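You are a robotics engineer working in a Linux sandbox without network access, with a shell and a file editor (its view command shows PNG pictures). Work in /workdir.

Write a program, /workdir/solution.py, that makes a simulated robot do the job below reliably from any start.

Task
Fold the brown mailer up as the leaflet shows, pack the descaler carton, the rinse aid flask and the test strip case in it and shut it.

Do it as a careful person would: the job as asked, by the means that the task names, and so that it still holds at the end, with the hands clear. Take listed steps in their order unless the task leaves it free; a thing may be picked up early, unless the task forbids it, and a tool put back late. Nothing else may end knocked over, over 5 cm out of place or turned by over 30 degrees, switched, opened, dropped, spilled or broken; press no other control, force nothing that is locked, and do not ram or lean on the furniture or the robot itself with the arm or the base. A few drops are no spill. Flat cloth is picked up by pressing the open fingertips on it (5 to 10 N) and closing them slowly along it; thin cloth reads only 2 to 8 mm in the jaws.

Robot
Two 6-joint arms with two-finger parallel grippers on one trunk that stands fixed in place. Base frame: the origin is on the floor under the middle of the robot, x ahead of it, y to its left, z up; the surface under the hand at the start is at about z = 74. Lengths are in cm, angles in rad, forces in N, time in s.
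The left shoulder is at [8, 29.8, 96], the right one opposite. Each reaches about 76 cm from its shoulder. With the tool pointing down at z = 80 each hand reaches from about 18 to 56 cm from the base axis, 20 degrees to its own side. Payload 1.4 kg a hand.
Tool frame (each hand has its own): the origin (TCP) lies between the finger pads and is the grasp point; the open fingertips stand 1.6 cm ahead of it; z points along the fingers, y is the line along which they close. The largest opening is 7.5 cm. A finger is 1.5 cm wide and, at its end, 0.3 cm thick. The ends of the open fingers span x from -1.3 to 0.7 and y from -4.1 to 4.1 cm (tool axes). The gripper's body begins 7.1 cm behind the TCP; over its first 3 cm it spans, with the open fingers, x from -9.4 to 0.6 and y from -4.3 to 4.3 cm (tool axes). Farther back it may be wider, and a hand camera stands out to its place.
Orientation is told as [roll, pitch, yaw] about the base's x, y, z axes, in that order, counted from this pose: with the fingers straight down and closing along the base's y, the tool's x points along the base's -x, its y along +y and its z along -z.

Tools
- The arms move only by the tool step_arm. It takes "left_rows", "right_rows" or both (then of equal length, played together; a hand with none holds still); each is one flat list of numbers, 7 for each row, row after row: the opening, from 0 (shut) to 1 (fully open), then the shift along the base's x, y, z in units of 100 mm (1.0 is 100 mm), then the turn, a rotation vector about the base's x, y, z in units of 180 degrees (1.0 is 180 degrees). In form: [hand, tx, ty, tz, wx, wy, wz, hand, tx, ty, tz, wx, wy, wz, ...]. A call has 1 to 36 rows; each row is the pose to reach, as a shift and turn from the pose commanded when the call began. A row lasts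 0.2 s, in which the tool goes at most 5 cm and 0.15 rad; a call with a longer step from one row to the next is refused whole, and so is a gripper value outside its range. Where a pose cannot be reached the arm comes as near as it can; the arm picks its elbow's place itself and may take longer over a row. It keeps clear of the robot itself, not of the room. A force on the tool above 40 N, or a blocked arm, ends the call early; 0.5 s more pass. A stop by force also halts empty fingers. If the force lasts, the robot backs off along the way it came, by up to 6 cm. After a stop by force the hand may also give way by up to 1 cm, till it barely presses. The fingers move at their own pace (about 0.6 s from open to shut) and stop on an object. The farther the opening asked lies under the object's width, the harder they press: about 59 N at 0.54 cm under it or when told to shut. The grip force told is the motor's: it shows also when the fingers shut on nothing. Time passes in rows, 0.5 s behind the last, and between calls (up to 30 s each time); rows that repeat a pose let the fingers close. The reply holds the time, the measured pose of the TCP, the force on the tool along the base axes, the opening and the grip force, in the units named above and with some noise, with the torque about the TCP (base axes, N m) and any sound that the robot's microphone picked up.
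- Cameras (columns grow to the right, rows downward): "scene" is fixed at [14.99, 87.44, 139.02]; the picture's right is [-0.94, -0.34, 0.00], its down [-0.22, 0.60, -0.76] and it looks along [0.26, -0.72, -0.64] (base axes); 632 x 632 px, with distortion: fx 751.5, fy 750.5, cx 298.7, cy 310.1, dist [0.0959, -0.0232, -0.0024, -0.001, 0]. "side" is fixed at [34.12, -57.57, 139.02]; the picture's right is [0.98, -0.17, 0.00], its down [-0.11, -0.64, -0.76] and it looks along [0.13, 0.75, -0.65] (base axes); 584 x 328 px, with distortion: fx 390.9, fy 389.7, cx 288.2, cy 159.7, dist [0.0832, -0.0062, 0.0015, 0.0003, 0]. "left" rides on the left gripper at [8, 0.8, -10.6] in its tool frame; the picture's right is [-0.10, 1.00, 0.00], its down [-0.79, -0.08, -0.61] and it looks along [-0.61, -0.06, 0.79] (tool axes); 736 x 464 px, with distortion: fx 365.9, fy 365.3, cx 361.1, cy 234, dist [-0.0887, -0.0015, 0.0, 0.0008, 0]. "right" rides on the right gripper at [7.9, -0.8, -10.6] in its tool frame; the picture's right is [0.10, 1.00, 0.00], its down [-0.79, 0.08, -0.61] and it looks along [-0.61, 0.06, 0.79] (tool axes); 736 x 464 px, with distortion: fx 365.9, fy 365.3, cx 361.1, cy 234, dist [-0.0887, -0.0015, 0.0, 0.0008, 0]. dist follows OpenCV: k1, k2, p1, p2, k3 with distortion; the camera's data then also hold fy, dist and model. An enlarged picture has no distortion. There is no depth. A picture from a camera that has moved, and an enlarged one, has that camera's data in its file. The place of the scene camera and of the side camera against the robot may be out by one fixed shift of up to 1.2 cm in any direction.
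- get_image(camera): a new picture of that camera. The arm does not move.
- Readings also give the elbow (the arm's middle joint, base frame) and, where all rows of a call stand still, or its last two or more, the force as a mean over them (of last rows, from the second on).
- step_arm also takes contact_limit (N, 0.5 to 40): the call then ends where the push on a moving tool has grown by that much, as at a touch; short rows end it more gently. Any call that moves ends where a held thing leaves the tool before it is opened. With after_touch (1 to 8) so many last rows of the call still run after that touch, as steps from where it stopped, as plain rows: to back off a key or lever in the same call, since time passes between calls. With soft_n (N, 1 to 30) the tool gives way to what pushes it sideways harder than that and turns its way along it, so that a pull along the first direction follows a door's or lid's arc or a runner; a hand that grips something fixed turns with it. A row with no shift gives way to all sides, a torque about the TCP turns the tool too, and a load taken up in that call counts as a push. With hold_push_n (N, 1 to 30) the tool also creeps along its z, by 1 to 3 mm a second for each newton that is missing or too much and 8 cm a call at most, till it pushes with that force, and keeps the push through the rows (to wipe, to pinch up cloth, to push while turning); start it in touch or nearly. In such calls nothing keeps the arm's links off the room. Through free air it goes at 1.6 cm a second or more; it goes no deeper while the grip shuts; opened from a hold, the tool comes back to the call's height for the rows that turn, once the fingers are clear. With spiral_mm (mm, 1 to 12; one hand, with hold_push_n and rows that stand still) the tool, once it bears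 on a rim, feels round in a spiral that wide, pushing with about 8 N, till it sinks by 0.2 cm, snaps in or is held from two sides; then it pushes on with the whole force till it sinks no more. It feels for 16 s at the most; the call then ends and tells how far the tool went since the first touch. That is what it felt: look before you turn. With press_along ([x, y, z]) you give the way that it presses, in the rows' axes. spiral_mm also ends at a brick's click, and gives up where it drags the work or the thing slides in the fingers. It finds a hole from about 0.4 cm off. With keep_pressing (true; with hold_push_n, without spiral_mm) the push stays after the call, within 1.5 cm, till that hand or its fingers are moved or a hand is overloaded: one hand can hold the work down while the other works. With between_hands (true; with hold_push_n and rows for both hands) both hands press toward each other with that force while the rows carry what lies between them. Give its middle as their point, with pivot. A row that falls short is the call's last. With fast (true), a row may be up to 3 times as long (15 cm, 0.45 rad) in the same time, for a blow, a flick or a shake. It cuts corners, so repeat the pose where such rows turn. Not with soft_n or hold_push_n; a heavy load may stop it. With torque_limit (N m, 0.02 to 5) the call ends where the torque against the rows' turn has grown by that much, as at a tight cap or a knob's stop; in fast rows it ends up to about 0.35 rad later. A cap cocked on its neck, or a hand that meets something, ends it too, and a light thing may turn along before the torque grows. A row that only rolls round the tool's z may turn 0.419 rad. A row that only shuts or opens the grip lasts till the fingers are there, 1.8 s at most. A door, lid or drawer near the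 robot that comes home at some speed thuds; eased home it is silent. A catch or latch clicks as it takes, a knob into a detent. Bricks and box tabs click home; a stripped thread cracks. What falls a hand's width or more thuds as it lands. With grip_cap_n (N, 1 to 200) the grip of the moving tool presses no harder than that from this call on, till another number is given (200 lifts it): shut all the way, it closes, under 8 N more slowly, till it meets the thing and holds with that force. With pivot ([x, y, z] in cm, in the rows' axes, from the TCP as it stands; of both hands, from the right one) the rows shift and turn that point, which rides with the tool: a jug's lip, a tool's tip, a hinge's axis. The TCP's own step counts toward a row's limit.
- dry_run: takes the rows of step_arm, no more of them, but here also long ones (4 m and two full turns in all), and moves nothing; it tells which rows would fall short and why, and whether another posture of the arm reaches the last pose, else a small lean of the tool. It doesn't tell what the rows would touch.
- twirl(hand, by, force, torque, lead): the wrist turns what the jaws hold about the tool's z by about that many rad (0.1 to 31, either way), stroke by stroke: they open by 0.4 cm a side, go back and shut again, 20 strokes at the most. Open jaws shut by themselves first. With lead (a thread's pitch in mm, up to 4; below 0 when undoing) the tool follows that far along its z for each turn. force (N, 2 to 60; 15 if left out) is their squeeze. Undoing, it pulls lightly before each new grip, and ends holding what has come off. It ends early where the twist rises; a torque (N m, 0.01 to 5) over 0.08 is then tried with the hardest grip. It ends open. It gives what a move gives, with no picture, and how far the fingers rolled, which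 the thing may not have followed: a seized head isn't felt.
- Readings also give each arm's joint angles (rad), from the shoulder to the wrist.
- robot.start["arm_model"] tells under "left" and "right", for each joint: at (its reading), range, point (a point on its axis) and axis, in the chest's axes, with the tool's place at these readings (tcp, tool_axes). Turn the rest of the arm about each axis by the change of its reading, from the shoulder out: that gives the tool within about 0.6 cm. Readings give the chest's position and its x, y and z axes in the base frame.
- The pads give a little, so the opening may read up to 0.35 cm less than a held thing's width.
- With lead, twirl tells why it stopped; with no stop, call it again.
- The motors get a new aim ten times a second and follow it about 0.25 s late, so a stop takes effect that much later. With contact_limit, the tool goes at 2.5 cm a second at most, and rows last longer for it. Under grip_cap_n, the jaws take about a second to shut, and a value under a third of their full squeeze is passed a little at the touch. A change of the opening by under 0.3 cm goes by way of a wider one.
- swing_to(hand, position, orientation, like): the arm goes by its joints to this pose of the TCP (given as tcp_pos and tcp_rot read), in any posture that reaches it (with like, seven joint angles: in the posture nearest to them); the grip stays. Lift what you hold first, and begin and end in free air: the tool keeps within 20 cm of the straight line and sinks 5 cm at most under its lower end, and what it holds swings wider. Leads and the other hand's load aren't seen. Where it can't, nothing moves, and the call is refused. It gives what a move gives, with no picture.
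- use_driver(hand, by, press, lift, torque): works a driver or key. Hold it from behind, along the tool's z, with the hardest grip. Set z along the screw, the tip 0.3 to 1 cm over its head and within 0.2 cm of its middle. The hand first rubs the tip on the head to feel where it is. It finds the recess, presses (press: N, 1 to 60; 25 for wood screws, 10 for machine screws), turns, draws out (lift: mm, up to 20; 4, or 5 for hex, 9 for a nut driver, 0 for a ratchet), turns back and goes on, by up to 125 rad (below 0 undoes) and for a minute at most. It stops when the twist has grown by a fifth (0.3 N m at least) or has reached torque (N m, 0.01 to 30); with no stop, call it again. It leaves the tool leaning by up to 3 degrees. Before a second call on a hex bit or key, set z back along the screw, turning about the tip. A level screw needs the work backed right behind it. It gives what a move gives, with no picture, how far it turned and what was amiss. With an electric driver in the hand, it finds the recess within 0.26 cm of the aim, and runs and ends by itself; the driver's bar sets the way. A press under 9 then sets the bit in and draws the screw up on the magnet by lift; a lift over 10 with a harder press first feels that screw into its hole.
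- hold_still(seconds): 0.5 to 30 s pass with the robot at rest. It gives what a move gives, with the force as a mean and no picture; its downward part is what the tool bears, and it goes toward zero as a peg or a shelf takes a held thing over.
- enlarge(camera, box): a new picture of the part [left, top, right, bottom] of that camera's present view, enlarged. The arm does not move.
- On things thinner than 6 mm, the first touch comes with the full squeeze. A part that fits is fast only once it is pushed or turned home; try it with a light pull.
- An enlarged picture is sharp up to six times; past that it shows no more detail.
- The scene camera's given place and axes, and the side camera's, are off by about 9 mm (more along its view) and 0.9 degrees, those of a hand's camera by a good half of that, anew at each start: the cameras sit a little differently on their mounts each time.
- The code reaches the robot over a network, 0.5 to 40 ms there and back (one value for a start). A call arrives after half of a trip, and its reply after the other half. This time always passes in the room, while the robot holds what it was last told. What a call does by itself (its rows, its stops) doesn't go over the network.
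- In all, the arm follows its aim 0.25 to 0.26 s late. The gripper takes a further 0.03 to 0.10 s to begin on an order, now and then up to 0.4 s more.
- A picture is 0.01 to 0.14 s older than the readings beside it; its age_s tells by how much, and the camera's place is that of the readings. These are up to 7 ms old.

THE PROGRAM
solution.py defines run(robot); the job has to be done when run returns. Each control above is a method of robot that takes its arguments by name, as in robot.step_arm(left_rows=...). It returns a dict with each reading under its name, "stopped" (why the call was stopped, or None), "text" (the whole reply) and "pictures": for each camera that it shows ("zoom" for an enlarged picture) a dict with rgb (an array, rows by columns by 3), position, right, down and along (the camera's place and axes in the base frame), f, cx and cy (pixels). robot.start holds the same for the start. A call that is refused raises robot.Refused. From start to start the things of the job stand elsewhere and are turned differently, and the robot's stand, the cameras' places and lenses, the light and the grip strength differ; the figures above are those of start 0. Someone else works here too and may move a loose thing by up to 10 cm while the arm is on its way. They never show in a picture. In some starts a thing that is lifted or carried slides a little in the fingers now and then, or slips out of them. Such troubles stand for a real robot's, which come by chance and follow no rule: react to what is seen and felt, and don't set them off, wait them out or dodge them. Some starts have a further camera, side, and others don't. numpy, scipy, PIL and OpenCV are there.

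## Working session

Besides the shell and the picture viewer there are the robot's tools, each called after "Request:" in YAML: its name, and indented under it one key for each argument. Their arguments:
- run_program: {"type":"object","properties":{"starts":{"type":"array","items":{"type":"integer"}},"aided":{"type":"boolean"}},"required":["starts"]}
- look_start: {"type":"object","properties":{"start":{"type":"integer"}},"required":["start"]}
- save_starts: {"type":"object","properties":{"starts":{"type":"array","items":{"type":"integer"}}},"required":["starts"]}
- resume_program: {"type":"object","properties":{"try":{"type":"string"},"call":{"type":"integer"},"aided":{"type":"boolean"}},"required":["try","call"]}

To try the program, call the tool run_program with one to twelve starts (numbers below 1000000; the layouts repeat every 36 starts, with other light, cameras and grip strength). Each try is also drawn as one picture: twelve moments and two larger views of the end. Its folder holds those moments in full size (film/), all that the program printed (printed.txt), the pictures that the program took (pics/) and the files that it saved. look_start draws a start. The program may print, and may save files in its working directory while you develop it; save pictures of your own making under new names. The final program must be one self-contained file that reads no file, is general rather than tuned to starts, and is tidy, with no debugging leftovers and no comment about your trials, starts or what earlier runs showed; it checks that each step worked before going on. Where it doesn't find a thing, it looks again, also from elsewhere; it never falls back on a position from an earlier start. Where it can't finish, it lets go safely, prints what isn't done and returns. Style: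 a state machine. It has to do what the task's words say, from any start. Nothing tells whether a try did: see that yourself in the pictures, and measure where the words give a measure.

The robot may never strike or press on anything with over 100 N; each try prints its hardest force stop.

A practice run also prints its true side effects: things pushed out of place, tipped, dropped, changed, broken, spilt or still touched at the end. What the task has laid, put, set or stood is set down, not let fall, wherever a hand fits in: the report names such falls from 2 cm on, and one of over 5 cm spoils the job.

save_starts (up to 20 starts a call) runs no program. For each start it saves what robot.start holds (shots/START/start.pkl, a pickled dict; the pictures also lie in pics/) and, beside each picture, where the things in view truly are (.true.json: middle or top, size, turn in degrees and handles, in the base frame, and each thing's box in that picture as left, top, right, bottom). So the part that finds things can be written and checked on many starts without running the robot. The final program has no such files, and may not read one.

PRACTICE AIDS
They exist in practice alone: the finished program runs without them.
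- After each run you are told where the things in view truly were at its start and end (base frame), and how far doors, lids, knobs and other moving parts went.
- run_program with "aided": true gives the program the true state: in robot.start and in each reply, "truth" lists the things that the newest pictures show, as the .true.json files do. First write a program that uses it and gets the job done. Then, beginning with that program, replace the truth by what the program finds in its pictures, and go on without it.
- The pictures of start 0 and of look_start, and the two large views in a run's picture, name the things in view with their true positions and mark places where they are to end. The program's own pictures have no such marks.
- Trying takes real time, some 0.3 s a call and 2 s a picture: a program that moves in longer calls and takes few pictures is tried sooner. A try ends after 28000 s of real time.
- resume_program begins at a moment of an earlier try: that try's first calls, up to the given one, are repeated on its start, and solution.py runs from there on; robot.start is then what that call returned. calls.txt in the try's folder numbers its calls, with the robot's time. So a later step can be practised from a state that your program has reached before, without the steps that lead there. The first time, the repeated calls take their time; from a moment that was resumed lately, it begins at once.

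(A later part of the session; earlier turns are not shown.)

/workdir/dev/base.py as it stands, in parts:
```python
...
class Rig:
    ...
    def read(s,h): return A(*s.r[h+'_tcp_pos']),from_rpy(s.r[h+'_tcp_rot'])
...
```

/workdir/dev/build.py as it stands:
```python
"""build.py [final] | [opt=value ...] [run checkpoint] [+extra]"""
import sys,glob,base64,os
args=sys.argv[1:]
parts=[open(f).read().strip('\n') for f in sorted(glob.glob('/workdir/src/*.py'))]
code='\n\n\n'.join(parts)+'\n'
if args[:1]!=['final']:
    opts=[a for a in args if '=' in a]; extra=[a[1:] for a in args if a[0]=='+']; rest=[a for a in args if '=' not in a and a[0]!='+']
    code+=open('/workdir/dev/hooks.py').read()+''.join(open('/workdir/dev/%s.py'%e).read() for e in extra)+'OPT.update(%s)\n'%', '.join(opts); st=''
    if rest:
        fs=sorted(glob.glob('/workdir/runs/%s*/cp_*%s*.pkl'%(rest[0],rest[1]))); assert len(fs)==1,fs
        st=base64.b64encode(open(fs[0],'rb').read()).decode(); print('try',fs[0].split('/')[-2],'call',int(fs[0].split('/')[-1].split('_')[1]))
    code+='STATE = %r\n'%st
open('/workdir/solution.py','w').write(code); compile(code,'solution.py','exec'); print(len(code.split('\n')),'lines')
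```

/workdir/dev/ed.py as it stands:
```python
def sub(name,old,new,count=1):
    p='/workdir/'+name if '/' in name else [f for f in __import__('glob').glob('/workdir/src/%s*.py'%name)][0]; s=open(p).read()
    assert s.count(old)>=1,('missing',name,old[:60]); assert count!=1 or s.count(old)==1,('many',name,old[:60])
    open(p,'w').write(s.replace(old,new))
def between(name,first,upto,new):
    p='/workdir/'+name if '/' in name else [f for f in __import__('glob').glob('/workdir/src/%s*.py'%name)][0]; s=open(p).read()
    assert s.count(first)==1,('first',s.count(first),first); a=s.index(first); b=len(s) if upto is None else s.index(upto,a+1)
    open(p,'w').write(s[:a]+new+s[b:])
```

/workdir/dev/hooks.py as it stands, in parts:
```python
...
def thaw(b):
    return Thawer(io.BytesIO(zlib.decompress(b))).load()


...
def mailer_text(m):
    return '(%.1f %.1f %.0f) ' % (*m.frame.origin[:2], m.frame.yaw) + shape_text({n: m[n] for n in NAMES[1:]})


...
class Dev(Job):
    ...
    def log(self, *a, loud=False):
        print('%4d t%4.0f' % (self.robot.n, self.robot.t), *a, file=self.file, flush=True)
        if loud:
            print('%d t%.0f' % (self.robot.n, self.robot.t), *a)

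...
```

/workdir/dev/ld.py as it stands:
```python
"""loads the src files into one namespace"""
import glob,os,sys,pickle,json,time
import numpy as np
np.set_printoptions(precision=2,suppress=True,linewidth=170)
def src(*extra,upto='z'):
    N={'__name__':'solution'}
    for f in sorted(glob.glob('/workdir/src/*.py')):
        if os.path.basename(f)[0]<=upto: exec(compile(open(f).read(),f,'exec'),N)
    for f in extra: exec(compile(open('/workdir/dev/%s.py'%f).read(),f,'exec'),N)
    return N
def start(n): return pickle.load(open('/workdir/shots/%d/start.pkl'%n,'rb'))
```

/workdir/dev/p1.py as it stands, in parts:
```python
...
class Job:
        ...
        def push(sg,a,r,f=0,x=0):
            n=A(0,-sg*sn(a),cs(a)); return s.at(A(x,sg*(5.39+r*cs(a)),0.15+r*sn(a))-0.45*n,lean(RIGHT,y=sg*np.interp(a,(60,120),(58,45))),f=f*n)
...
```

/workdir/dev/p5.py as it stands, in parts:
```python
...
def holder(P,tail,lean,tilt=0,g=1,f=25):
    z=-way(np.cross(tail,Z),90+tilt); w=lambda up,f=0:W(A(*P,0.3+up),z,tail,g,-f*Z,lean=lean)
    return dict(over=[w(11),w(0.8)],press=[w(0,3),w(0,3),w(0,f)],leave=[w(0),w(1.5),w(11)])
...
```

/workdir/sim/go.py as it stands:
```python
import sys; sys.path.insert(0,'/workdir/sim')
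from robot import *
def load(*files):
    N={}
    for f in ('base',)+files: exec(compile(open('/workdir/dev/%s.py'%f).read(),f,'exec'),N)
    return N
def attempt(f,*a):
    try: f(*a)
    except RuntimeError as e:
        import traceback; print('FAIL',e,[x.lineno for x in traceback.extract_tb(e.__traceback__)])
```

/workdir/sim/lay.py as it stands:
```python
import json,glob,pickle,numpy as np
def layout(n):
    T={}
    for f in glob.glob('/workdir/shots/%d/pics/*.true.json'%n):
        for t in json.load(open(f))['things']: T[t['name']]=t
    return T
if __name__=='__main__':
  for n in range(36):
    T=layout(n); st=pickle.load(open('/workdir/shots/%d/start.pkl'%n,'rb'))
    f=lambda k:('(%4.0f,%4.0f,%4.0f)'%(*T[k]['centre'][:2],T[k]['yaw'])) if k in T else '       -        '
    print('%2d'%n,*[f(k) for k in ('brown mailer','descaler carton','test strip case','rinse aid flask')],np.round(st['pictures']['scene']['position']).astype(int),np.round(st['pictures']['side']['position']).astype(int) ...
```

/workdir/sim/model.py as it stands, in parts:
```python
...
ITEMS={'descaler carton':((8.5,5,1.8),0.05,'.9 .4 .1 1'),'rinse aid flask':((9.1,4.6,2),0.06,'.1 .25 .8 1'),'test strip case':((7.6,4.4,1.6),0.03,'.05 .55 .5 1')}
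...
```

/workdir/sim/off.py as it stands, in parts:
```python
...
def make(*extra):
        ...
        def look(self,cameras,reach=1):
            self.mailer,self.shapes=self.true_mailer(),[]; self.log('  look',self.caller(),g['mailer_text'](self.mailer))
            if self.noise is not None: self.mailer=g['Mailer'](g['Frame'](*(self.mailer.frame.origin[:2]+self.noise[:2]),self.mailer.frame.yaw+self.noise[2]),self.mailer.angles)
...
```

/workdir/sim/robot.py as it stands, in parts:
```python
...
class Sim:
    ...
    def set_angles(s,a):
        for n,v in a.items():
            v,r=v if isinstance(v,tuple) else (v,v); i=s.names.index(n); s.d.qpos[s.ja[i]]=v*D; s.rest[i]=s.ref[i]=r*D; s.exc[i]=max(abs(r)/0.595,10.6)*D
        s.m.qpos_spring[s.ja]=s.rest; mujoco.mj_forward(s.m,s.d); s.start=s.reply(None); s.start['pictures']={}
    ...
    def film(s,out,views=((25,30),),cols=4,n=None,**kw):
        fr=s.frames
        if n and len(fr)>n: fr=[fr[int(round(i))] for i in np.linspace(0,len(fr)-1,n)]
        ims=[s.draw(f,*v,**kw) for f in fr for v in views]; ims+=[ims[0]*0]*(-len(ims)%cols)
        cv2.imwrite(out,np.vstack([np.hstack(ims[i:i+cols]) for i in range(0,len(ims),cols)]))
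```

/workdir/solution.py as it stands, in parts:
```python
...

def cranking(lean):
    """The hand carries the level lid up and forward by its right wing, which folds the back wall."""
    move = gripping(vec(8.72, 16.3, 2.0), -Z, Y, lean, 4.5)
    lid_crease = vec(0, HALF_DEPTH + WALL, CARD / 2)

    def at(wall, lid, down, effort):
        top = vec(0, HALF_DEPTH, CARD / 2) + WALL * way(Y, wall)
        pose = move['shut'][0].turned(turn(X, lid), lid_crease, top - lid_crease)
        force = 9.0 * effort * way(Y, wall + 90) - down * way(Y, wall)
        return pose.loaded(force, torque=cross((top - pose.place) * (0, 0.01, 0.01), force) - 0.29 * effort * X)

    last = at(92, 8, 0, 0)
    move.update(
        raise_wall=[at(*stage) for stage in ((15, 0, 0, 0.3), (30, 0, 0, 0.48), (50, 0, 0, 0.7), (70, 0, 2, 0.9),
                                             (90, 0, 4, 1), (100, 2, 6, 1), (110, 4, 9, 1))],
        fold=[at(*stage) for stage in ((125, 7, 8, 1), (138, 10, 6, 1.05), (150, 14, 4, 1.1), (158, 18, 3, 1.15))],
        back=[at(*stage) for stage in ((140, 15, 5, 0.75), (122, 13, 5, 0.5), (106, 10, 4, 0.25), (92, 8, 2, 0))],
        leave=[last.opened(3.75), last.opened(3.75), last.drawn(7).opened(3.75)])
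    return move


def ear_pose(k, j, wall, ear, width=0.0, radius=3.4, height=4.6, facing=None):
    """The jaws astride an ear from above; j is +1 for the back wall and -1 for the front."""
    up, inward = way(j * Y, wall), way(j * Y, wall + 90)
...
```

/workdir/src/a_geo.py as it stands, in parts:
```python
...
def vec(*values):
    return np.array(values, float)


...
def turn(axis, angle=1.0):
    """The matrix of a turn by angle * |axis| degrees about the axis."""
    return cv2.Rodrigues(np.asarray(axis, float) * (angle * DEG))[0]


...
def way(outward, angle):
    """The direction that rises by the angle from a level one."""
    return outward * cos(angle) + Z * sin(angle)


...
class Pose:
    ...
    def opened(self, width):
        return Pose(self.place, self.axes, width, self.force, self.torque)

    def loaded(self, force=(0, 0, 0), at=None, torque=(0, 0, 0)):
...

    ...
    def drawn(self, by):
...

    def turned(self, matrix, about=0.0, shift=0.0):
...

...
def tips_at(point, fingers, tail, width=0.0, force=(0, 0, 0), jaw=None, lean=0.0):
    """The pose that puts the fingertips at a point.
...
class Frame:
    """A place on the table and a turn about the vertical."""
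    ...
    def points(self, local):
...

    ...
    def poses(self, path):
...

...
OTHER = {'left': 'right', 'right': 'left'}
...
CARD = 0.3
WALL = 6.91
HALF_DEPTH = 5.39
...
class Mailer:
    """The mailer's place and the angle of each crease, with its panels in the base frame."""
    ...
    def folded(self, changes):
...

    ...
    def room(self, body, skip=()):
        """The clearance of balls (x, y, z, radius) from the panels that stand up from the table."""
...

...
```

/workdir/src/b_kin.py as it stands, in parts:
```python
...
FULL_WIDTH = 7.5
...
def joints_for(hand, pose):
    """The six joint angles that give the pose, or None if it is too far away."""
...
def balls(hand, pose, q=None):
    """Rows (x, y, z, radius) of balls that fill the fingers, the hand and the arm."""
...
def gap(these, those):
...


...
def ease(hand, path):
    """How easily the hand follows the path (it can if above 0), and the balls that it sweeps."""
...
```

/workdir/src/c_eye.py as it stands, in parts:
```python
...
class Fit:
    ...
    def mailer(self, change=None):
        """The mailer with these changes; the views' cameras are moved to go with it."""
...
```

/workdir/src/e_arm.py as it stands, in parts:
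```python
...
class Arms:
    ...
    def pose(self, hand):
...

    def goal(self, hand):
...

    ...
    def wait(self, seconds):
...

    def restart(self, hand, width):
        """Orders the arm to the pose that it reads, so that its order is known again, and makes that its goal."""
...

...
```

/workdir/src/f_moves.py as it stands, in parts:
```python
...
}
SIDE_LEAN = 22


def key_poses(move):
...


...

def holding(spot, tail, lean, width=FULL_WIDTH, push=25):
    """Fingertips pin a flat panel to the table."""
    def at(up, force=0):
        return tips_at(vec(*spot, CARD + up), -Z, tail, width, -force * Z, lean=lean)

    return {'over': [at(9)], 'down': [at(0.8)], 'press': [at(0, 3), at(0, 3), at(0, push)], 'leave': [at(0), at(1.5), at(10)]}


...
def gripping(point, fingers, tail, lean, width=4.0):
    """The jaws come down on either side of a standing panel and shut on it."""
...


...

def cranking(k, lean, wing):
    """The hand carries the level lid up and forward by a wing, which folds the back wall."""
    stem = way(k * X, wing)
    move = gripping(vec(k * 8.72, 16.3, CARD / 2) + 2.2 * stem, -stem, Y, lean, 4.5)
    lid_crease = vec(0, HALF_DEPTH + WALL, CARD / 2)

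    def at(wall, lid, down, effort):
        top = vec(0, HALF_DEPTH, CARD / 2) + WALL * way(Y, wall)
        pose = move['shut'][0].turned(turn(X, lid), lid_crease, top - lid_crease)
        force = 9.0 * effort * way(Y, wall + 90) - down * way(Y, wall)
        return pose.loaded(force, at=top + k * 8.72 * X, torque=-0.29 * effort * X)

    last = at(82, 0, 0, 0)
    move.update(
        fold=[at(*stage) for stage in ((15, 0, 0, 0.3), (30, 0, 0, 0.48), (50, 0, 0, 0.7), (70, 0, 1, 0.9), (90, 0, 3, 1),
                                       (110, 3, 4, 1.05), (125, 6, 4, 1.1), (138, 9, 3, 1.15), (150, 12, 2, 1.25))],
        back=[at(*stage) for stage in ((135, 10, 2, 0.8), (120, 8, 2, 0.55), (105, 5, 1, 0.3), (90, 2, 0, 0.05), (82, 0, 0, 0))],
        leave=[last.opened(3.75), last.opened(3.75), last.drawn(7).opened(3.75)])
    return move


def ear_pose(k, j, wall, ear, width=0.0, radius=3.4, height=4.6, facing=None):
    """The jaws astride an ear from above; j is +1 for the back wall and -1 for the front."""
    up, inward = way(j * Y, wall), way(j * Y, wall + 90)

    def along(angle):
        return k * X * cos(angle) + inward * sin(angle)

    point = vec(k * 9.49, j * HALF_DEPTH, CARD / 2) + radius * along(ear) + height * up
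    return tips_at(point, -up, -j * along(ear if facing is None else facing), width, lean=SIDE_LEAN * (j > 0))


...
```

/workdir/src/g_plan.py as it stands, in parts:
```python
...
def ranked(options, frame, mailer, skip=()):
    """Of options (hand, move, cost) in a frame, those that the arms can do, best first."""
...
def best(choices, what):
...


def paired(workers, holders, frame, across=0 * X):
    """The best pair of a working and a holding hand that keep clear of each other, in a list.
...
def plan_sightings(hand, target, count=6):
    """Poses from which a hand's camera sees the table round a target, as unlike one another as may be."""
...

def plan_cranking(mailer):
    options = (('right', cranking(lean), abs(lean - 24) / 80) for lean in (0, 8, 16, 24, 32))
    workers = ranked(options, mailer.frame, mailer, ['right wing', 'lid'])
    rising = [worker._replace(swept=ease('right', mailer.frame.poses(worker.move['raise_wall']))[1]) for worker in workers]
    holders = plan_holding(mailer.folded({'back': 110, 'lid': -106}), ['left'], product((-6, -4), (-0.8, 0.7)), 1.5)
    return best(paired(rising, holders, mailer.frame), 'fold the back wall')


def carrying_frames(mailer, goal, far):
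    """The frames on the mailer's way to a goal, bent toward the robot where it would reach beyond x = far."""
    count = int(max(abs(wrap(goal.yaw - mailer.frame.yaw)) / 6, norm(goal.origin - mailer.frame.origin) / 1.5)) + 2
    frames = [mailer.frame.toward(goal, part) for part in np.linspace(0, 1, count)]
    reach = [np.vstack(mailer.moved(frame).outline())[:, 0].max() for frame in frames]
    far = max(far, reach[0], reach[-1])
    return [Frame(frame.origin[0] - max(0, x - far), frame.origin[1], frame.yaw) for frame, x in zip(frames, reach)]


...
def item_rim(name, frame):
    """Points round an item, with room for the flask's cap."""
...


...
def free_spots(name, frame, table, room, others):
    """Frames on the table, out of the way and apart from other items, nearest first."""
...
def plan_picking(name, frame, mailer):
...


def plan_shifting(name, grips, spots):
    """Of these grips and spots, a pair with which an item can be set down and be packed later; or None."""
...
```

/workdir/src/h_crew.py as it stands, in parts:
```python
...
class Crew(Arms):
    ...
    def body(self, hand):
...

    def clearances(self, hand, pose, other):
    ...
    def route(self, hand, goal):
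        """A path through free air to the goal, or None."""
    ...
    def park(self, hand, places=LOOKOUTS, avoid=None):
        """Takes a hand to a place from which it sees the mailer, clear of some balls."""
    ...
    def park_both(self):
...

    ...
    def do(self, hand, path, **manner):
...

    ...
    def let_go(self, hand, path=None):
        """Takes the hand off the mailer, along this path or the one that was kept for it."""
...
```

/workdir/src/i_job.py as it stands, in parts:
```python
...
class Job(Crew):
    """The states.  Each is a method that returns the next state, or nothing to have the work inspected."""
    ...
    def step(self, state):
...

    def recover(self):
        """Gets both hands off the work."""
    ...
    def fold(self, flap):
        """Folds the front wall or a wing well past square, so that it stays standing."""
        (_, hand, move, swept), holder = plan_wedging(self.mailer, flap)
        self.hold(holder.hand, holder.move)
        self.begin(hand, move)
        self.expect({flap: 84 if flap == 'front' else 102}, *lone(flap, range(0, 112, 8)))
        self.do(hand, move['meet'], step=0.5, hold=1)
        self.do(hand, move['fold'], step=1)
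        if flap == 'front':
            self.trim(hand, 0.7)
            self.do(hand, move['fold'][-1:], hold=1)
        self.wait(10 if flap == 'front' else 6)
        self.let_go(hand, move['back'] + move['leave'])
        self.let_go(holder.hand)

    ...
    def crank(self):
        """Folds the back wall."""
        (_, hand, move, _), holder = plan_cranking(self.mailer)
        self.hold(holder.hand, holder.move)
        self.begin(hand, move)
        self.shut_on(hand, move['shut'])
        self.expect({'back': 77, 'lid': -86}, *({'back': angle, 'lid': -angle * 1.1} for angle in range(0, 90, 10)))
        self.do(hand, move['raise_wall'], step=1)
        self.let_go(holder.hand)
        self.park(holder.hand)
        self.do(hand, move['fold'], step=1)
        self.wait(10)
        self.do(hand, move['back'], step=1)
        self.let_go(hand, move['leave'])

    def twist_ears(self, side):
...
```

```bash
cd /workdir; cat > /tmp/c1.py <<'E'
from ld import *
N=src('hooks'); globals().update(N)
for x,y,yaw in ((32,0,-90),(35,0,-90),(38.5,0,-90)):
 for upto in (7,8):
  F=Frame(x,y,yaw); M=Mailer(F).folded({'front':85,'left wing':102,'right wing':102}); k=1; res=[]
  W=[(lean,wing,*ease('right',F.poses((lambda m:m['over']+m['down']+m['fold'][:upto])(cranking(k,lean,wing))))) for lean in (0,8,16,24,32) for wing in (95,)]
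  W=[w for w in W if w[2]>0]
  H=[]; B=(125,138)[upto-7]
  for sx,sy,a,lean,wd in product((-6,-4,-2),(-2.2,),list(range(-30,31,15))+list(range(150,211,15)),(-20,-10,0,10,20,30,40),(0.6,)):
    mv=holding((k*sx,sy),turn(Z,a)@X,lean,wd); s,sw=ease('left',F.poses(key_poses(mv)))
    if s>0:
      b=balls('left',F.pose(mv['press'][0])); r=min(M.folded({'back':B,'lid':-B+6}).room(b) for B in (100,B))
      H.append((sx,a,lean,s,r,b))
  for w in W:
    for h in H: res.append((gap(w[3],h[5]),w[0],w[1],w[2],*h[:5]))
  print(x,y,yaw,B,len(W),len(H)); 
  for r in sorted(res,key=lambda r:-min((r[0]-3.5)/2,r[3],r[7],r[8]+0.7)-r[0]/50)[:3]: print('   gap %.1f lean %d wing %d s%.1f | x %d a %d lean %d s%.1f room %.1f'%r)
E
sim/run /tmp/c1.py
```

```text
32 0 -90 125 4 92
   gap 6.0 lean 16 wing 95 s1.0 | x -6 a 0 lean 30 s1.0 room 0.1
   gap 5.6 lean 24 wing 95 s1.0 | x -6 a 0 lean 30 s1.0 room 0.1
   gap 6.5 lean 8 wing 95 s0.6 | x -6 a 0 lean 30 s1.0 room 0.1
32 0 -90 138 3 92
   gap 6.2 lean 8 wing 95 s0.6 | x -6 a 15 lean 30 s0.4 room -0.2
   gap 4.4 lean 8 wing 95 s0.6 | x -6 a 30 lean 20 s1.0 room -0.1
   gap 5.8 lean 16 wing 95 s1.0 | x -6 a 15 lean 30 s0.4 room -0.2
35 0 -90 125 3 96
   gap 6.0 lean 16 wing 95 s0.9 | x -6 a 0 lean 30 s1.0 room 0.1
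   gap 5.6 lean 24 wing 95 s1.0 | x -6 a 0 lean 30 s1.0 room 0.1
   gap 5.3 lean 32 wing 95 s1.0 | x -6 a 0 lean 30 s1.0 room 0.1
35 0 -90 138 3 96
   gap 5.8 lean 16 wing 95 s0.9 | x -6 a 15 lean 30 s0.6 room -0.2
   gap 5.3 lean 24 wing 95 s1.0 | x -6 a 15 lean 30 s0.6 room -0.2
   gap 4.9 lean 32 wing 95 s1.0 | x -6 a 15 lean 30 s0.6 room -0.2
38.5 0 -90 125 3 104
   gap 5.6 lean 24 wing 95 s0.9 | x -6 a 0 lean 30 s1.0 room 0.1
   gap 5.3 lean 32 wing 95 s1.0 | x -6 a 0 lean 30 s1.0 room 0.1
   gap 6.2 lean 24 wing 95 s0.9 | x -6 a 15 lean 30 s0.8 room -0.1
38.5 0 -90 138 3 104
   gap 5.3 lean 24 wing 95 s0.9 | x -6 a 15 lean 30 s0.8 room -0.2
   gap 4.9 lean 32 wing 95 s1.0 | x -6 a 15 lean 30 s0.8 room -0.2
   gap 5.1 lean 24 wing 95 s0.9 | x -6 a 0 lean 30 s1.0 room -0.4
```

```bash
cd /workdir; sim/run - <<'E'
from ed import *
between('f','def cranking','def ear_pose','''def cranking(lean):
    """The hand carries the level lid up and forward by its right wing, which folds the back wall."""
    stem = way(X, 95)
    move = gripping(vec(8.72, 16.3, CARD / 2) + 2.0 * stem, -stem, Y, lean, 4.5)
    lid_crease = vec(0, HALF_DEPTH + WALL, CARD / 2)

    def at(wall, lid, down, effort):
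        top = vec(0, HALF_DEPTH, CARD / 2) + WALL * way(Y, wall)
        pose = move['shut'][0].turned(turn(X, lid), lid_crease, top - lid_crease)
        force = 9.0 * effort * way(Y, wall + 90) - down * way(Y, wall)
        about_holder = (CRANK_HOLD[0] - 8.72) / 100 * force[1]
        return pose.loaded(force, at=top + 8.72 * X, torque=vec(-0.29 * effort, 0, about_holder))

    last = at(80, 0, 0, 0)
    move.update(
        fold=[at(*stage) for stage in ((15, 0, 0, 0.3), (30, 0, 0, 0.48), (50, 0, 0, 0.7), (70, 0, 2, 0.9), (90, 0, 4, 1),
                                       (110, 3, 5, 1.05), (125, 6, 5, 1.1), (138, 9, 4, 1.15), (150, 12, 3, 1.25))],
        back=[at(*stage) for stage in ((135, 10, 3, 0.75), (120, 8, 2, 0.5), (105, 5, 1, 0.3), (90, 2, 0, 0.1), (80, 0, 0, 0))],
        leave=[last.opened(3.75), last.opened(3.75), last.drawn(7).opened(3.75)])
    return move


''')
sub('f','SIDE_LEAN = 22\n','SIDE_LEAN = 22\nCRANK_HOLD = (-5.5, -2.4)\n')
sub('f','''def holding(spot, tail, lean, width=FULL_WIDTH, push=25):
    """Fingertips pin a flat panel to the table."""
    def at(up, force=0):
        return tips_at(vec(*spot, CARD + up), -Z, tail, width, -force * Z, lean=lean)
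''','''def holding(spot, tail, lean, width=FULL_WIDTH, push=25, brace=0 * X):
    """Fingertips pin a flat panel to the table; `brace` slants the push."""
    def at(up, force=0):
        return tips_at(vec(*spot, CARD + up), -Z, tail, width, force * (brace - Z), lean=lean)
''')
between('g','def plan_cranking','def carrying_frames','''def plan_cranking(mailer):
    workers = ranked((('right', cranking(lean), abs(lean - 20) / 80) for lean in (8, 16, 24, 32)),
                     mailer.frame, mailer, ['right wing', 'lid'])
    holders = ranked((('left', holding(CRANK_HOLD, turn(Z, angle) @ X, 30, 0.6, 29, 0.13 * Y), 0) for angle in (5, 15)),
                     mailer.frame, mailer.folded({'back': 135, 'lid': -126}))
    return best(paired(workers, holders, mailer.frame), 'fold the back wall')


''')
sub('i','''        self.do(hand, move['raise_wall'], step=1)
        self.let_go(holder.hand)
        self.park(holder.hand)
        self.do(hand, move['fold'], step=1)
        self.wait(10)
        self.do(hand, move['back'], step=1)
        self.let_go(hand, move['leave'])
''','''        self.do(hand, move['fold'], step=1)
        self.wait(10)
        self.do(hand, move['back'], step=1)
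        self.let_go(hand, move['leave'])
        self.let_go(holder.hand)
''')
E
cat sim/t9.py | head -40; grep -n "def __init__" -A28 sim/robot.py | cut -c1-220 | head -60
```

```text
from go import *
import time
N=load('p5','f1',*sys.argv[1:]); N['checkpoint']=lambda *a:0
def built(c=(39.6,0),yaw=-90,**k):
    import model; model.ITEMS['descaler carton']=((8.5,5,1.8),0.15,'.9 .4 .1 1'); S=Sim(c,yaw,{'descaler carton':(c[0],c[1],yaw)},**k); a={'front wall':(86,84),'back wall':(90,86),'lid':-83,'right lid wing':95,'left lid wing':102}
    for h in HANDS: a.update({h+' front ear':90,h+' back ear':90,h+' outer wall':(90,53),h+' wall top':(90,58),h+' inner wall':(90,65)})
    S.d.body('descaler_carton'); S.d.qpos[S.m.jnt_qposadr[S.m.body('descaler_carton').jntadr[0]]+2]+=0.0032
    S.set_angles(a); S.d.eq_active[[S.m.equality(h+'_latch').id for h in HANDS]]=1; return S
S=built(); t=time.time(); s=N['Job'](S); s.note(); attempt(N['work'],s); print(time.time()-t); S.film('view/s.png',views=((-80,12),),cols=6,n=30,W=260,H=220,span=42,at=(0,2,11))
11:    def __init__(s,c=(40,0),yaw=-90,items={},edge=22,seed=None,err=0,stiff=1,**kw):
12-        s.m=mujoco.MjModel.from_xml_string(xml(c,yaw,items,edge,**kw)); s.d=mujoco.MjData(s.m); m=s.m; s.items=list(items)
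13-        s.names=[n for n in PAN if n!='base']; s.jid=np.array([m.joint(n.replace(' ','_')).id for n in s.names]); s.ja=m.jnt_qposadr[s.jid]
14-        m.jnt_stiffness[s.jid]*=stiff
15-        s.rest=np.zeros(len(s.jid)); s.ref=s.rest.copy(); s.exc=s.rest+10.6*D; s.Mp=m.jnt_stiffness[s.jid]*0.8
16-        s.qa={h:np.array([m.joint(h+str(i)).qposadr[0] for i in range(6)]) for h in HANDS}; s.ca={h:m.actuator(h+'0').id for h in HANDS}
17-        rng=np.random.default_rng(seed); s.off={h:err*rng.normal(size=6)*np.array([.25,.25,.25,.4,.4,2])*D for h in HANDS}
18-        s.cmd={}; s.g={h:1. for h in HANDS}; s.gnow={h:1. for h in HANDS}; s.qt={}
19-        for h,p in (('left',(29,27,100)),('right',(29,-27,100))):
20-            s.cmd[h]=(np.array(p,float),K['DOWN']); q=ik(h,*s.cmd[h]); s.d.qpos[s.qa[h]]=q+s.off[h]; s.qt[h]=q; s.d.ctrl[s.ca[h]:s.ca[h]+7]=[*(q+s.off[h]),0.0375]
21-            for k in (1,-1): s.d.joint('%s_f%d'%(h,k)).qpos=0.0375
22-        s.frames=[]; s.hits={}; s.sounds=[]; s.calls=0; s.maxf=0; s.every=0; s.tnext=0
23-        mujoco.mj_forward(m,s.d); s.start=s.reply(None); s.start['pictures']={}
24-    def set_angles(s,a):
25-        for n,v in a.items():
26-            v,r=v if isinstance(v,tuple) else (v,v); i=s.names.index(n); s.d.qpos[s.ja[i]]=v*D; s.rest[i]=s.ref[i]=r*D; s.exc[i]=max(abs(r)/0.595,10.6)*D
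27-        s.m.qpos_spring[s.ja]=s.rest; mujoco.mj_forward(s.m,s.d); s.start=s.reply(None); s.start['pictures']={}
28-    def crease(s,dt):
29-        q=s.d.qpos[s.ja]; r=s.rest; up=q>r
30-        neg=np.minimum(s.ref,0); s.exc=np.maximum(s.exc,np.where(up,q-neg,-q)); s.m.jnt_stiffness[s.jid]=s.Mp/(0.47*s.exc+5*D)
31-        a=neg+0.53*(q-neg-np.where(neg<0,2.5,10)*D); b=np.minimum(neg+0.595*(q-neg),q-7*D)
32-        rn=np.where(up,np.maximum(r,np.minimum(a,q)),r); rn=np.where(up&(rn<b),rn+(b-rn)*dt/5.5,rn)
33-        s.ref=np.where((rn>r)&(s.ref>=0),rn,s.ref)
34-        top=np.maximum(s.ref,0); lo=top-0.53*np.maximum(top-q-np.where(s.ref>10*D,2.5,9)*D,0)
35-        s.rest=np.where(~up,np.minimum(rn,lo),rn); s.ref=np.where((s.rest<-12*D)&(s.rest<s.ref),s.rest,s.ref); s.m.qpos_spring[s.ja]=s.rest
36-        for k in HANDS:
37-            e=s.m.equality(k+'_latch').id
38-            if not s.d.eq_active[e] and np.linalg.norm(s.d.site(k+'_a').xpos-s.d.site(k+'_b').xpos)<0.002: s.d.eq_active[e]=1; s.sounds.append('click')
39-    def q(s,h): return s.d.qpos[s.qa[h]]-s.off[h]
```

```bash
cd /workdir; cat > sim/st.py <<'E'
"""stage(name, ...) -> (S, job): the offline model in a prepared state"""
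from off import *
import model
HANDS=('left','right')
def angles(name):
    a={}
    if name!='flat': a.update({'front wall':85,'right lid wing':102,'left lid wing':102})
    if name in('back','ears','side','built'): a.update({'back wall':(77,86),'lid':-83,'right lid wing':96})
    if name in('ears','side','built'):
        for h in HANDS: a.update({h+' front ear':90,h+' back ear':88})
    for h in {'side':['right'],'built':HANDS}.get(name,[]):
        a.update({'back wall':(90,86),h+' back ear':90,h+' outer wall':(90,53),h+' wall top':(90,58),h+' inner wall':(90,65)})
    return a
def stage(N,name,c=(39.5,0),yaw=-90,log='/dev/stdout',noise=None,more={},**k):
    items={}
    if name=='built': model.ITEMS['descaler carton']=((8.5,5,1.8),0.15,'.9 .4 .1 1'); items={'descaler carton':(c[0],c[1],yaw)}
    S=Sim(c,yaw,items,**k)
    if items: S.d.qpos[S.m.jnt_qposadr[S.m.body('descaler_carton').jntadr[0]]+2]+=0.0032
    S.set_angles({**angles(name),**more}); sides={'side':['right'],'built':HANDS}.get(name,[])
    for h in sides: S.d.eq_active[S.m.equality(h+'_latch').id]=1
    j=N['job'](S,0,log,noise); j.locked=set(sides)
    for h in HANDS: j.restart(h,7.5)
    j.look(()); j.park_both()
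    return S,j
E
cat > /tmp/c2.py <<'E'
from st import *
N=make()
for c,seed,stiff in (((32,0),1,1.0),((38.5,0),2,1.2)):
    S,j=stage(N,'wings',c,err=1,seed=seed,stiff=stiff,noise=np.array([0.2,-0.3,1.]))
    j.step(('crank',)); j.look(())
S.film('view/s.png',views=((-150,25),),cols=4,n=12,W=300,H=250,span=50,at=(0,2,8))
E
sim/run /tmp/c2.py | grep -v "reach\|park\|settle" | cut -c1-200
```

```text
   2 t   1   look <module>>stage:4 (32.0 0.0 -90) F85 lw102 rw102
   4 t   7 STATE crank
   5 t   9   look hold>begin:213 (32.0 0.0 -90) F85 lw102 rw102
   6 t  11    hold>begin:213 l e[ 0. -0.  0.] F[-1.  2.  8.] w0.60 | 
   7 t  14    crank>hold:213 l e[ 0.3  0.2 -0.1] F[-2. -3. 39.] w0.60 | F83
   8 t  17   look crank>begin:214 (32.0 0.0 -90) F83 lw102 rw102
   9 t  19    crank>begin:214 r e[ 0.1 -0.1 -0.1] F[  4. -10.   3.] w4.50 | 
  10 t  20    crank>shut_on:215 r e[ 0.  -0.1 -0.1] F[ 4. -9.  3.] w0.26 | rw95
  10 t  20         hits right_mid1/right_lid_wing 10N; right_mid-1/right_lid_wing 8N
  11 t  25    crank:217 r e[-0.  -5.7 -4.3] F[-3. 16. 18.] w0.26 | B73 L-39
  11 t  25         hits right_mid1/right_lid_wing 21N; right_mid-1/right_lid_wing 15N
  12 t  35    wait 10 | B68 L-31 mailer[31.8, -0.1, 74.1] y-92 t0
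  13 t  37    crank:219 r e[ 0.  -1.2  0.1] F[  8. -11.  -2.] w0.26 | B56 L-43 mailer[32.0, 0.0, 74.1] y-90 t0
  13 t  37         hits left_mid-1/front_wall 1N; right_mid1/right_lid_wing 11N; right_mid-1/right_lid_wing 11N
  14 t  39    crank>let_go:220 r e[ 0.  -0.1 -0. ] F[ 2. -0. -5.] w3.75 | B36 L-36 rw99
  15 t  43    crank>let_go:221 l e[ 0.1 -0.2  0. ] F[ 0.  1. -7.] w0.60 | F85 mailer[32.0, -0.0, 75.2] y-90 t11
  15 t  43   look <module>:5 (32.0 0.0 -90) F85 B36 L-35 lw102 rw99
   2 t   1   look <module>>stage:4 (38.5 0.0 -90) F85 lw102 rw102
   4 t   6 STATE crank
   5 t   8   look hold>begin:213 (38.5 0.0 -90) F85 lw102 rw102
   6 t  10    hold>begin:213 l e[ 0. -0.  0.] F[-1.  2.  6.] w0.60 | 
   7 t  13    crank>hold:213 l e[0.4 0.4 0.2] F[-1. -2. 36.] w0.60 | 
   8 t  16   look crank>begin:214 (38.5 0.0 -90) F84 lw102 rw102
   9 t  17    crank>begin:214 r e[0. 0. 0.] F[  9. -19.   2.] w4.50 | 
  10 t  19    crank>shut_on:215 r e[ 0.3 -0.1  0. ] F[  8. -18.   2.] w0.25 | rw94
  10 t  19         hits right_mid1/right_lid_wing 11N; right_mid-1/right_lid_wing 10N
  11 t  24    crank:217 r e[-0.3 -4.4 -2.4] F[-3. 20.  7.] w0.25 | B44 L15 mailer[38.0, -0.2, 74.1] y-93 t0
  11 t  24         hits right_mid1/right_lid_wing 18N; right_mid-1/right_lid_wing 14N
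  12 t  34    wait 10 | B39 L31
  13 t  36    crank:219 r e[0.7 1.  0.9] F[  7. -15.  -2.] w0.25 | B31 L18 mailer[38.7, 0.2, 74.1] y-89 t0
  13 t  36         hits right_mid1/right_lid_wing 18N; right_mid-1/right_lid_wing 30N
  14 t  38    crank>let_go:220 r e[ 0.  -0.1 -0.1] F[ 2. -0. -5.] w3.75 | B18 L-1 rw99
  15 t  41    crank>let_go:221 l e[ 0.2 -0.2  0.1] F[-0.  0. -6.] w0.60 | mailer[38.8, 0.1, 75.8] y-88 t18
  15 t  41   look <module>:5 (38.8 0.1 -88) F85 B18 lw102 rw99
```

```bash
cd /workdir; ls runs/062_start7 | grep "cp_.*crank"; python3 dev/build.py 062_start7 0214_crank stop="'twist_ears'" 2>&1 | tail -2
```

```text
cp_0214_crank.pkl
cp_0243_crank.pkl
cp_0428_crank.pkl
cp_0436_crank.pkl
cp_0445_crank.pkl
try 062_start7 call 214
2347 lines
```

Request:
resume_program:
  try: "062_start7"
  call: 214
  aided: true

```text
start 7: the program ran to its end; ended at 370 s after 26 calls; force stops 0; side effects: none; picture: runs/063_start7/film.png
truly, at the start (base frame, cm): brown mailer middle [36.3, 6.9, 74.1], turned -83.0 degrees; descaler carton middle [30.7, -24.2, 74.9], turned -39.0 degrees; brown mailer inside top [36.7, 7.0, 74.3], turned -83.0 degrees; rinse aid flask middle [34.3, 41.3, 75.0], turned -22.0 degrees; test strip case middle [52.2, -18.2, 74.8], turned 65.0 degrees; brown mailer right front ear middle [29.1, -6.0, 74.1], turned to -0.0 degrees (shut 90.0, open 0.0); brown mailer right wall top middle [38.4, -10.0, 74.1], turned to 0.0 degrees (shut 90.0, open 0.0); brown mailer right outer wall middle [37.9, -6.3, 74.1], turned to -0.0 degrees (shut 90.0, open 0.0); brown mailer right inner wall middle [38.9, -13.7, 74.1], turned to 0.0 degrees (shut 90.0, open 0.0); brown mailer left front ear middle [26.2, 17.6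, 74.1], turned to -0.0 degrees (shut 90.0, open 0.0); brown mailer left outer wall middle [34.6, 20.1, 74.1], turned to -0.0 degrees (shut 90.0, open 0.0); brown mailer front wall middle [27.5, 5.8, 74.1], turned to 0.0 degrees (shut 90.0, open 0.0); brown mailer left wall top middle [34.1, 23.9, 74.1], turned to 0.0 degrees (shut 90.0, open 0.0); brown mailer right back ear middle [46.4, -3.8, 74.1], turned to 0.0 degrees (shut 90.0, open 0.0); brown mailer left inner wall middle [33.7, 27.6, 74.1], turned to 0.0 degrees (shut 90.0, open 0.0); brown mailer left back ear middle [43.4, 19.8, 74.1], turned to 0.0 degrees (shut 90.0, open 0.0)
truly, at the end (base frame, cm): brown mailer middle [37.1, 0.2, 74.1], turned -92.0 degrees; descaler carton middle [24.3, -23.7, 74.9], turned 89.0 degrees; brown mailer inside top [37.5, 0.2, 74.3], turned -92.0 degrees; rinse aid flask middle [34.3, 41.3, 75.0], turned -22.0 degrees; test strip case middle [53.3, -24.2, 74.8], turned 0.0 degrees; brown mailer left front ear middle [31.5, 12.3, 77.4], turned to -6.1 degrees (shut 90.0, open 0.0); brown mailer right front ear middle [30.7, -11.5, 77.4], turned to -6.1 degrees (shut 90.0, open 0.0); brown mailer right inner wall middle [36.4, -20.6, 74.2], turned to 0.0 degrees (shut 90.0, open 0.0); brown mailer left inner wall middle [37.9, 21.0, 74.2], turned to -0.0 degrees (shut 90.0, open 0.0); brown mailer right wall top middle [36.5, -16.9, 74.2], turned to 0.0 degrees (shut 90.0, open 0.0); brown mailer left wall top middle [37.8, 17.3, 74.2], turned to 0.0 degrees (shut 90.0, open 0.0); brown mailer left outer wall middle [37.6, 13.5, 74.2], turned to 0.0 degrees (shut 90.0, open 0.0); brown mailer right outer wall middle [36.7, -13.1, 74.2], turned to 0.0 degrees (shut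 90.0, open 0.0); brown mailer right back ear middle [43.8, -11.8, 77.1], turned to -17.7 degrees (shut 90.0, open 0.0); brown mailer left back ear middle [44.6, 11.7, 77.1], turned to -17.7 degrees (shut 90.0, open 0.0); brown mailer right lid wing middle [49.4, -8.7, 83.4], turned to 96.7 degrees (shut 90.0, open 0.0)
truly, parts that move: brown mailer right front ear turns from 90 (shut) to 0 (open) degrees: -0 at the start, -17.4 to -0 on the way, -6.1 at the end; brown mailer right wall top turns from 90 (shut) to 0 (open) degrees: 0 at the start, 0 to 0 on the way, 0 at the end; brown mailer right outer wall turns from 90 (shut) to 0 (open) degrees: -0 at the start, -0 to 0.4 on the way, 0 at the end; brown mailer right inner wall turns from 90 (shut) to 0 (open) degrees: 0 at the start, 0 to 0 on the way, 0 at the end; brown mailer left front ear turns from 90 (shut) to 0 (open) degrees: -0 at the start, -17.4 to -0 on the way, -6.1 at the end; brown mailer left outer wall turns from 90 (shut) to 0 (open) degrees: -0 at the start, -0 to 0.2 on the way, 0 at the end; brown mailer front wall turns from 90 (shut) to 0 (open) degrees: 0 at the start, 0 to 142.8 on the way, 83.5 at the end; brown mailer left wall top turns from 90 (shut) to 0 (open) degrees: 0 at the start, 0 to 0.1 on the way, 0 at the end
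halted ('twist_ears', 'right')
crank@323 end t370
```

```bash
cd /workdir; cat > dev/lg <<'E'
#!/bin/bash
# lg RUN [from] [to] [more-grep-v]
awk -v a=${2:-0} -v b=${3:-99999} '$1>=a && $1<=b' /workdir/runs/$1*/log.txt | grep -v "settle\|>reach\|>park${4:+\|$4}" | sed 's/  */ /g; s/\. / /g; s/\.\]/]/g; s/\[ /[/g; s/-0 /0 /g; s/ | $//; s/^ //' | cut -c1-170
E
chmod +x dev/lg; dev/lg 063
```

```text
214 t 323 STATE crank
218 t 325 look hold>begin:998 (37.5 0.5 -89) F83 lw104 rw103 cpu 0.1
218 t 325 off (0.32 0.02 1.1) lfe6 rfe6
219 t 327 hold>begin:998 l e[0.2 0.1 0 ] F[-1 1 2] w0.57
222 t 332 crank>hold:998 l e[0.8 0.6 0.8] F[1 -3 29] w0.57
226 t 335 look crank>begin:999 (37.9 0.7 -88) F83 lw103 rw101 cpu 0.1
226 t 335 off (0.14 0.40 1.6) lfe6 rfe6
227 t 337 crank>begin:999 r e[-0.3 0 0 ] F[3 -5 1] w4.49
230 t 340 crank>shut_on:0 r e[-0.1 0.2 0.1] F[1 0 4] w0.19 | rw95
231 t 345 crank:2 r e[-0.5 0.8 0.1] F[0 2 16] w0.21 | B146 L-135 lbe-24 rbe-24 mailer[37.1, 0.2, 74.1] y-92 t0
232 t 356 wait 10 | B149 L-138 lbe-36 rbe-36
233 t 358 crank:4 r e[-0.7 0.2 0.3] F[2 -4 0] w0.20 | B74 L-73 lbe-18 rbe-18
234 t 360 crank>let_go:5 r e[0.1 -0.1 0.7] F[0 -1 -2] w3.74
235 t 364 crank>let_go:6 l e[-0.1 -0.1 0.5] F[0 0 -2] w0.57
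235 t 364 STATE inspect
240 t 370 look inspect:853 (37.5 0.7 -91) F82 B73 L-71 lw103 rw101 cpu 0.3
240 t 370 off (-0.09 0.41 1.2) lfe6 lbe18 rfe6 rbe18 rw4 OVERRIDE
240 t 370 END crank@323
```

```bash
cd /workdir; sim/run - <<'E'
from ed import *
sub('f','(138, 9, 4, 1.15), (150, 12, 3, 1.25))]','(136, 9, 4, 1.12), (145, 11, 3, 1.17))]')
sub('f','''((135, 10, 3, 0.75), (120, 8, 2, 0.5), (105, 5, 1, 0.3), (90, 2, 0, 0.1), (80, 0, 0, 0))]''','''((132, 10, 3, 0.75), (118, 8, 2, 0.5), (104, 6, 1, 0.3), (88, 4, 0, 0.1))]''')
sub('f','last = at(80, 0, 0, 0)','last = at(86, 4, 0, 0)')
E
head -16 runs/062_start1/log.txt | cut -c1-100; ls runs/062_start1/pics | head -30 | tr '\n' ' '; cat > /tmp/a4.py <<'E'
from ld import *
N=src('hooks'); globals().update(N)
f=sorted(glob.glob('/workdir/runs/062_start1/cp_*recover.pkl'))[0]
d=thaw(open(f,'rb').read())['data']; m=d['mailer']; print(mailer_text(m))
j=Job.__new__(Job); j.__dict__.update(d)
j.body=lambda h:balls(h,j.goal(h))
for h in HANDS:
    print('goal',j.goal(h).place)
    for p in plan_sightings(h,m.frame.points((0,5,0))):
        q=joints_for(h,p); b=balls(h,p,q)
        print(h,p.place,p.axes[:,2],j.clearances(h,p,j.body(OTHER[h])),j.route(h,p) is not None)
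f=sorted(glob.glob('/workdir/runs/062_start3/cp_*shift_rinse*.pkl'))[0]
d=thaw(open(f,'rb').read())['data']; j.__dict__.update(d); fr=j.items['rinse aid flask']; print(fr.origin,fr.yaw)
g=plan_picking('rinse aid flask',fr,j.mailer); print([(c.hand[0],round(c.score,2)) for c in g][:12])
others=[item_rim(o,p) for o,p in j.items.items() if o!='rinse aid flask']
c,spot=plan_shifting('rinse aid flask',g,free_spots('rinse aid flask',fr,j.table,j.needed_room,others)); print(c.hand,spot.origin,spot.yaw)
p=fr.pose(c.move['over'][0]); print(p.place,p.axes[:,2],j.clearances(c.hand,p,j.body(OTHER[c.hand])),j.goal('left').place,j.goal('right').place)
E
sim/run /tmp/a4.py
```

```text
   0 t   0 STATE survey
   6 t   8    sight_blank>reach:299 l e[ 0.1  0.2 -0. ] F[1. 4. 0.] w7.52 | mailer[30.0, -0.6, 74.1]
   8 t  10    sight_blank>reach:299 l e[0.2 0.4 0.3] F[-4. -3. -1.] w7.52 | 
  10 t  12    sight_blank>reach:299 l e[ 0.   0.1 -0. ] F[2. 2. 2.] w7.52 | 
  12 t  15    sight_blank>reach:299 l e[-0.  -0.2 -0.2] F[0. 2. 2.] w7.52 | 
  14 t  18    sight_blank>reach:299 l e[-0.2 -0.1  0.3] F[-3. -1. -1.] w7.52 | 
  16 t  21    sight_blank>reach:299 l e[-0.1 -0.1 -0.2] F[-5. -1. -1.] w7.52 | 
  18 t  26    sight_blank>reach:299 r e[ 0.2  0.6 -0.1] F[0. 2. 1.] w7.49 | 
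  19 t  26 SETBACK
  19 t  26 STATE recover
  19 t  26 STATE survey
  25 t  35    sight_blank>reach:299 l e[0.1 0.  0.2] F[0. 2. 1.] w7.52 | 
  27 t  38    sight_blank>reach:299 l e[-0.2  0.3 -0.1] F[-5. -3. -1.] w7.52 | 
  29 t  40    sight_blank>reach:299 l e[0.2 0.2 0. ] F[2. 2. 0.] w7.52 | 
  31 t  42    sight_blank>reach:299 l e[ 0.  -0.1 -0.2] F[0. 1. 2.] w7.52 | 
  33 t  45    sight_blank>reach:299 l e[-0.  -0.1  0.3] F[-3. -2. -1.] w7.52 | 
000_left.json 000_left.png 000_right.json 000_right.png 000_scene.json 000_scene.png 000_side.json 000_side.png 003_scene.json 003_scene.png 004_left.json 004_left.png 005_right.json 005_right.png 008_left.json 008_left.png 010_left.json 010_left.png 012_left.json 012_left.png 015_left.json 015_left.png 017_left.json 017_left.png 020_left.json 020_left.png 022_right.json 022_right.png 026_scene.json 026_scene.png (29.7 -0.1 -75) 
goal [28.75 -2.9  94.  ]
left [34.28 29.57 94.  ] [ 0.01 -0.62 -0.79] [ 9.   47.06 13.9  19.72 15.5  17.72] True
left [38.67  6.91 94.  ] [-0.02 -0.05 -1.  ] [ 9.   18.51 18.4  24.04 15.5  15.28] True
left [34.21 15.57 94.  ] [ 0.03 -0.34 -0.94] [ 9.   29.99 14.66 23.76 15.5  18.1 ] True
left [ 19.37  16.5  100.  ] [ 0.29 -0.28 -0.92] [ 9.   31.99  4.73 26.81 21.5  32.76] True
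left [29.22  6.55 94.  ] [ 0.1  -0.08 -0.99] [ 9.   19.34 11.58 24.06 15.5  21.12] True
left [28.75 -2.9  94.  ] [ 0.11  0.07 -0.99] [ 9.   13.77 11.41 24.06 15.5  21.53] True
goal [ 34.24 -28.44  94.  ]
right [ 34.24 -28.44  94.  ] [-0.01  0.62 -0.79] [ 9.   13.77 13.9  19.72 15.5  17.45] True
right [37.71 -5.62 94.  ] [-0.02  0.05 -1.  ] [ 9.   -6.84 17.49 24.04 15.5  16.35] False
right [ 33.61 -14.45  94.  ] [ 0.02  0.34 -0.94] [ 9.   -2.68 14.08 23.77 15.5  18.71] False
right [ 18.81 -15.97 100.  ] [ 0.28  0.29 -0.92] [ 9.   -1.71  4.75 26.81 21.5  33.34] False
right [28.25 -5.63 94.  ] [ 0.1   0.08 -0.99] [ 9.   -8.57 10.58 24.06 15.5  22.12] False
right [27.41  3.79 94.  ] [ 0.11 -0.07 -0.99] [ 9.   -9.47 10.27 24.06 15.5  22.86] False
[22.51 27.48 74.  ] 115.0
[('l', np.float64(0.48)), ('l', np.float64(0.41)), ('l', np.float64(0.3)), ('r', np.float64(0.14)), ('l', np.float64(0.09)), ('l', np.float64(0.02)), ('l', np.float64(-0.09)), ('r', np.float64(-0.11)), ('l', np.float64(-0.24)), ('l', np.float64(-0.28)), ('r', np.float64(-0.38)), ('l', np.float64(-0.47))]
right [ 48.3 -32.2  74. ] 0
[23.54 25.27 83.22] [-0.29  0.63 -0.72] [ 9.   -6.19  2.54  7.54  4.72 27.58] [ 30.  24. 100.] [ 30. -24. 100.]
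```

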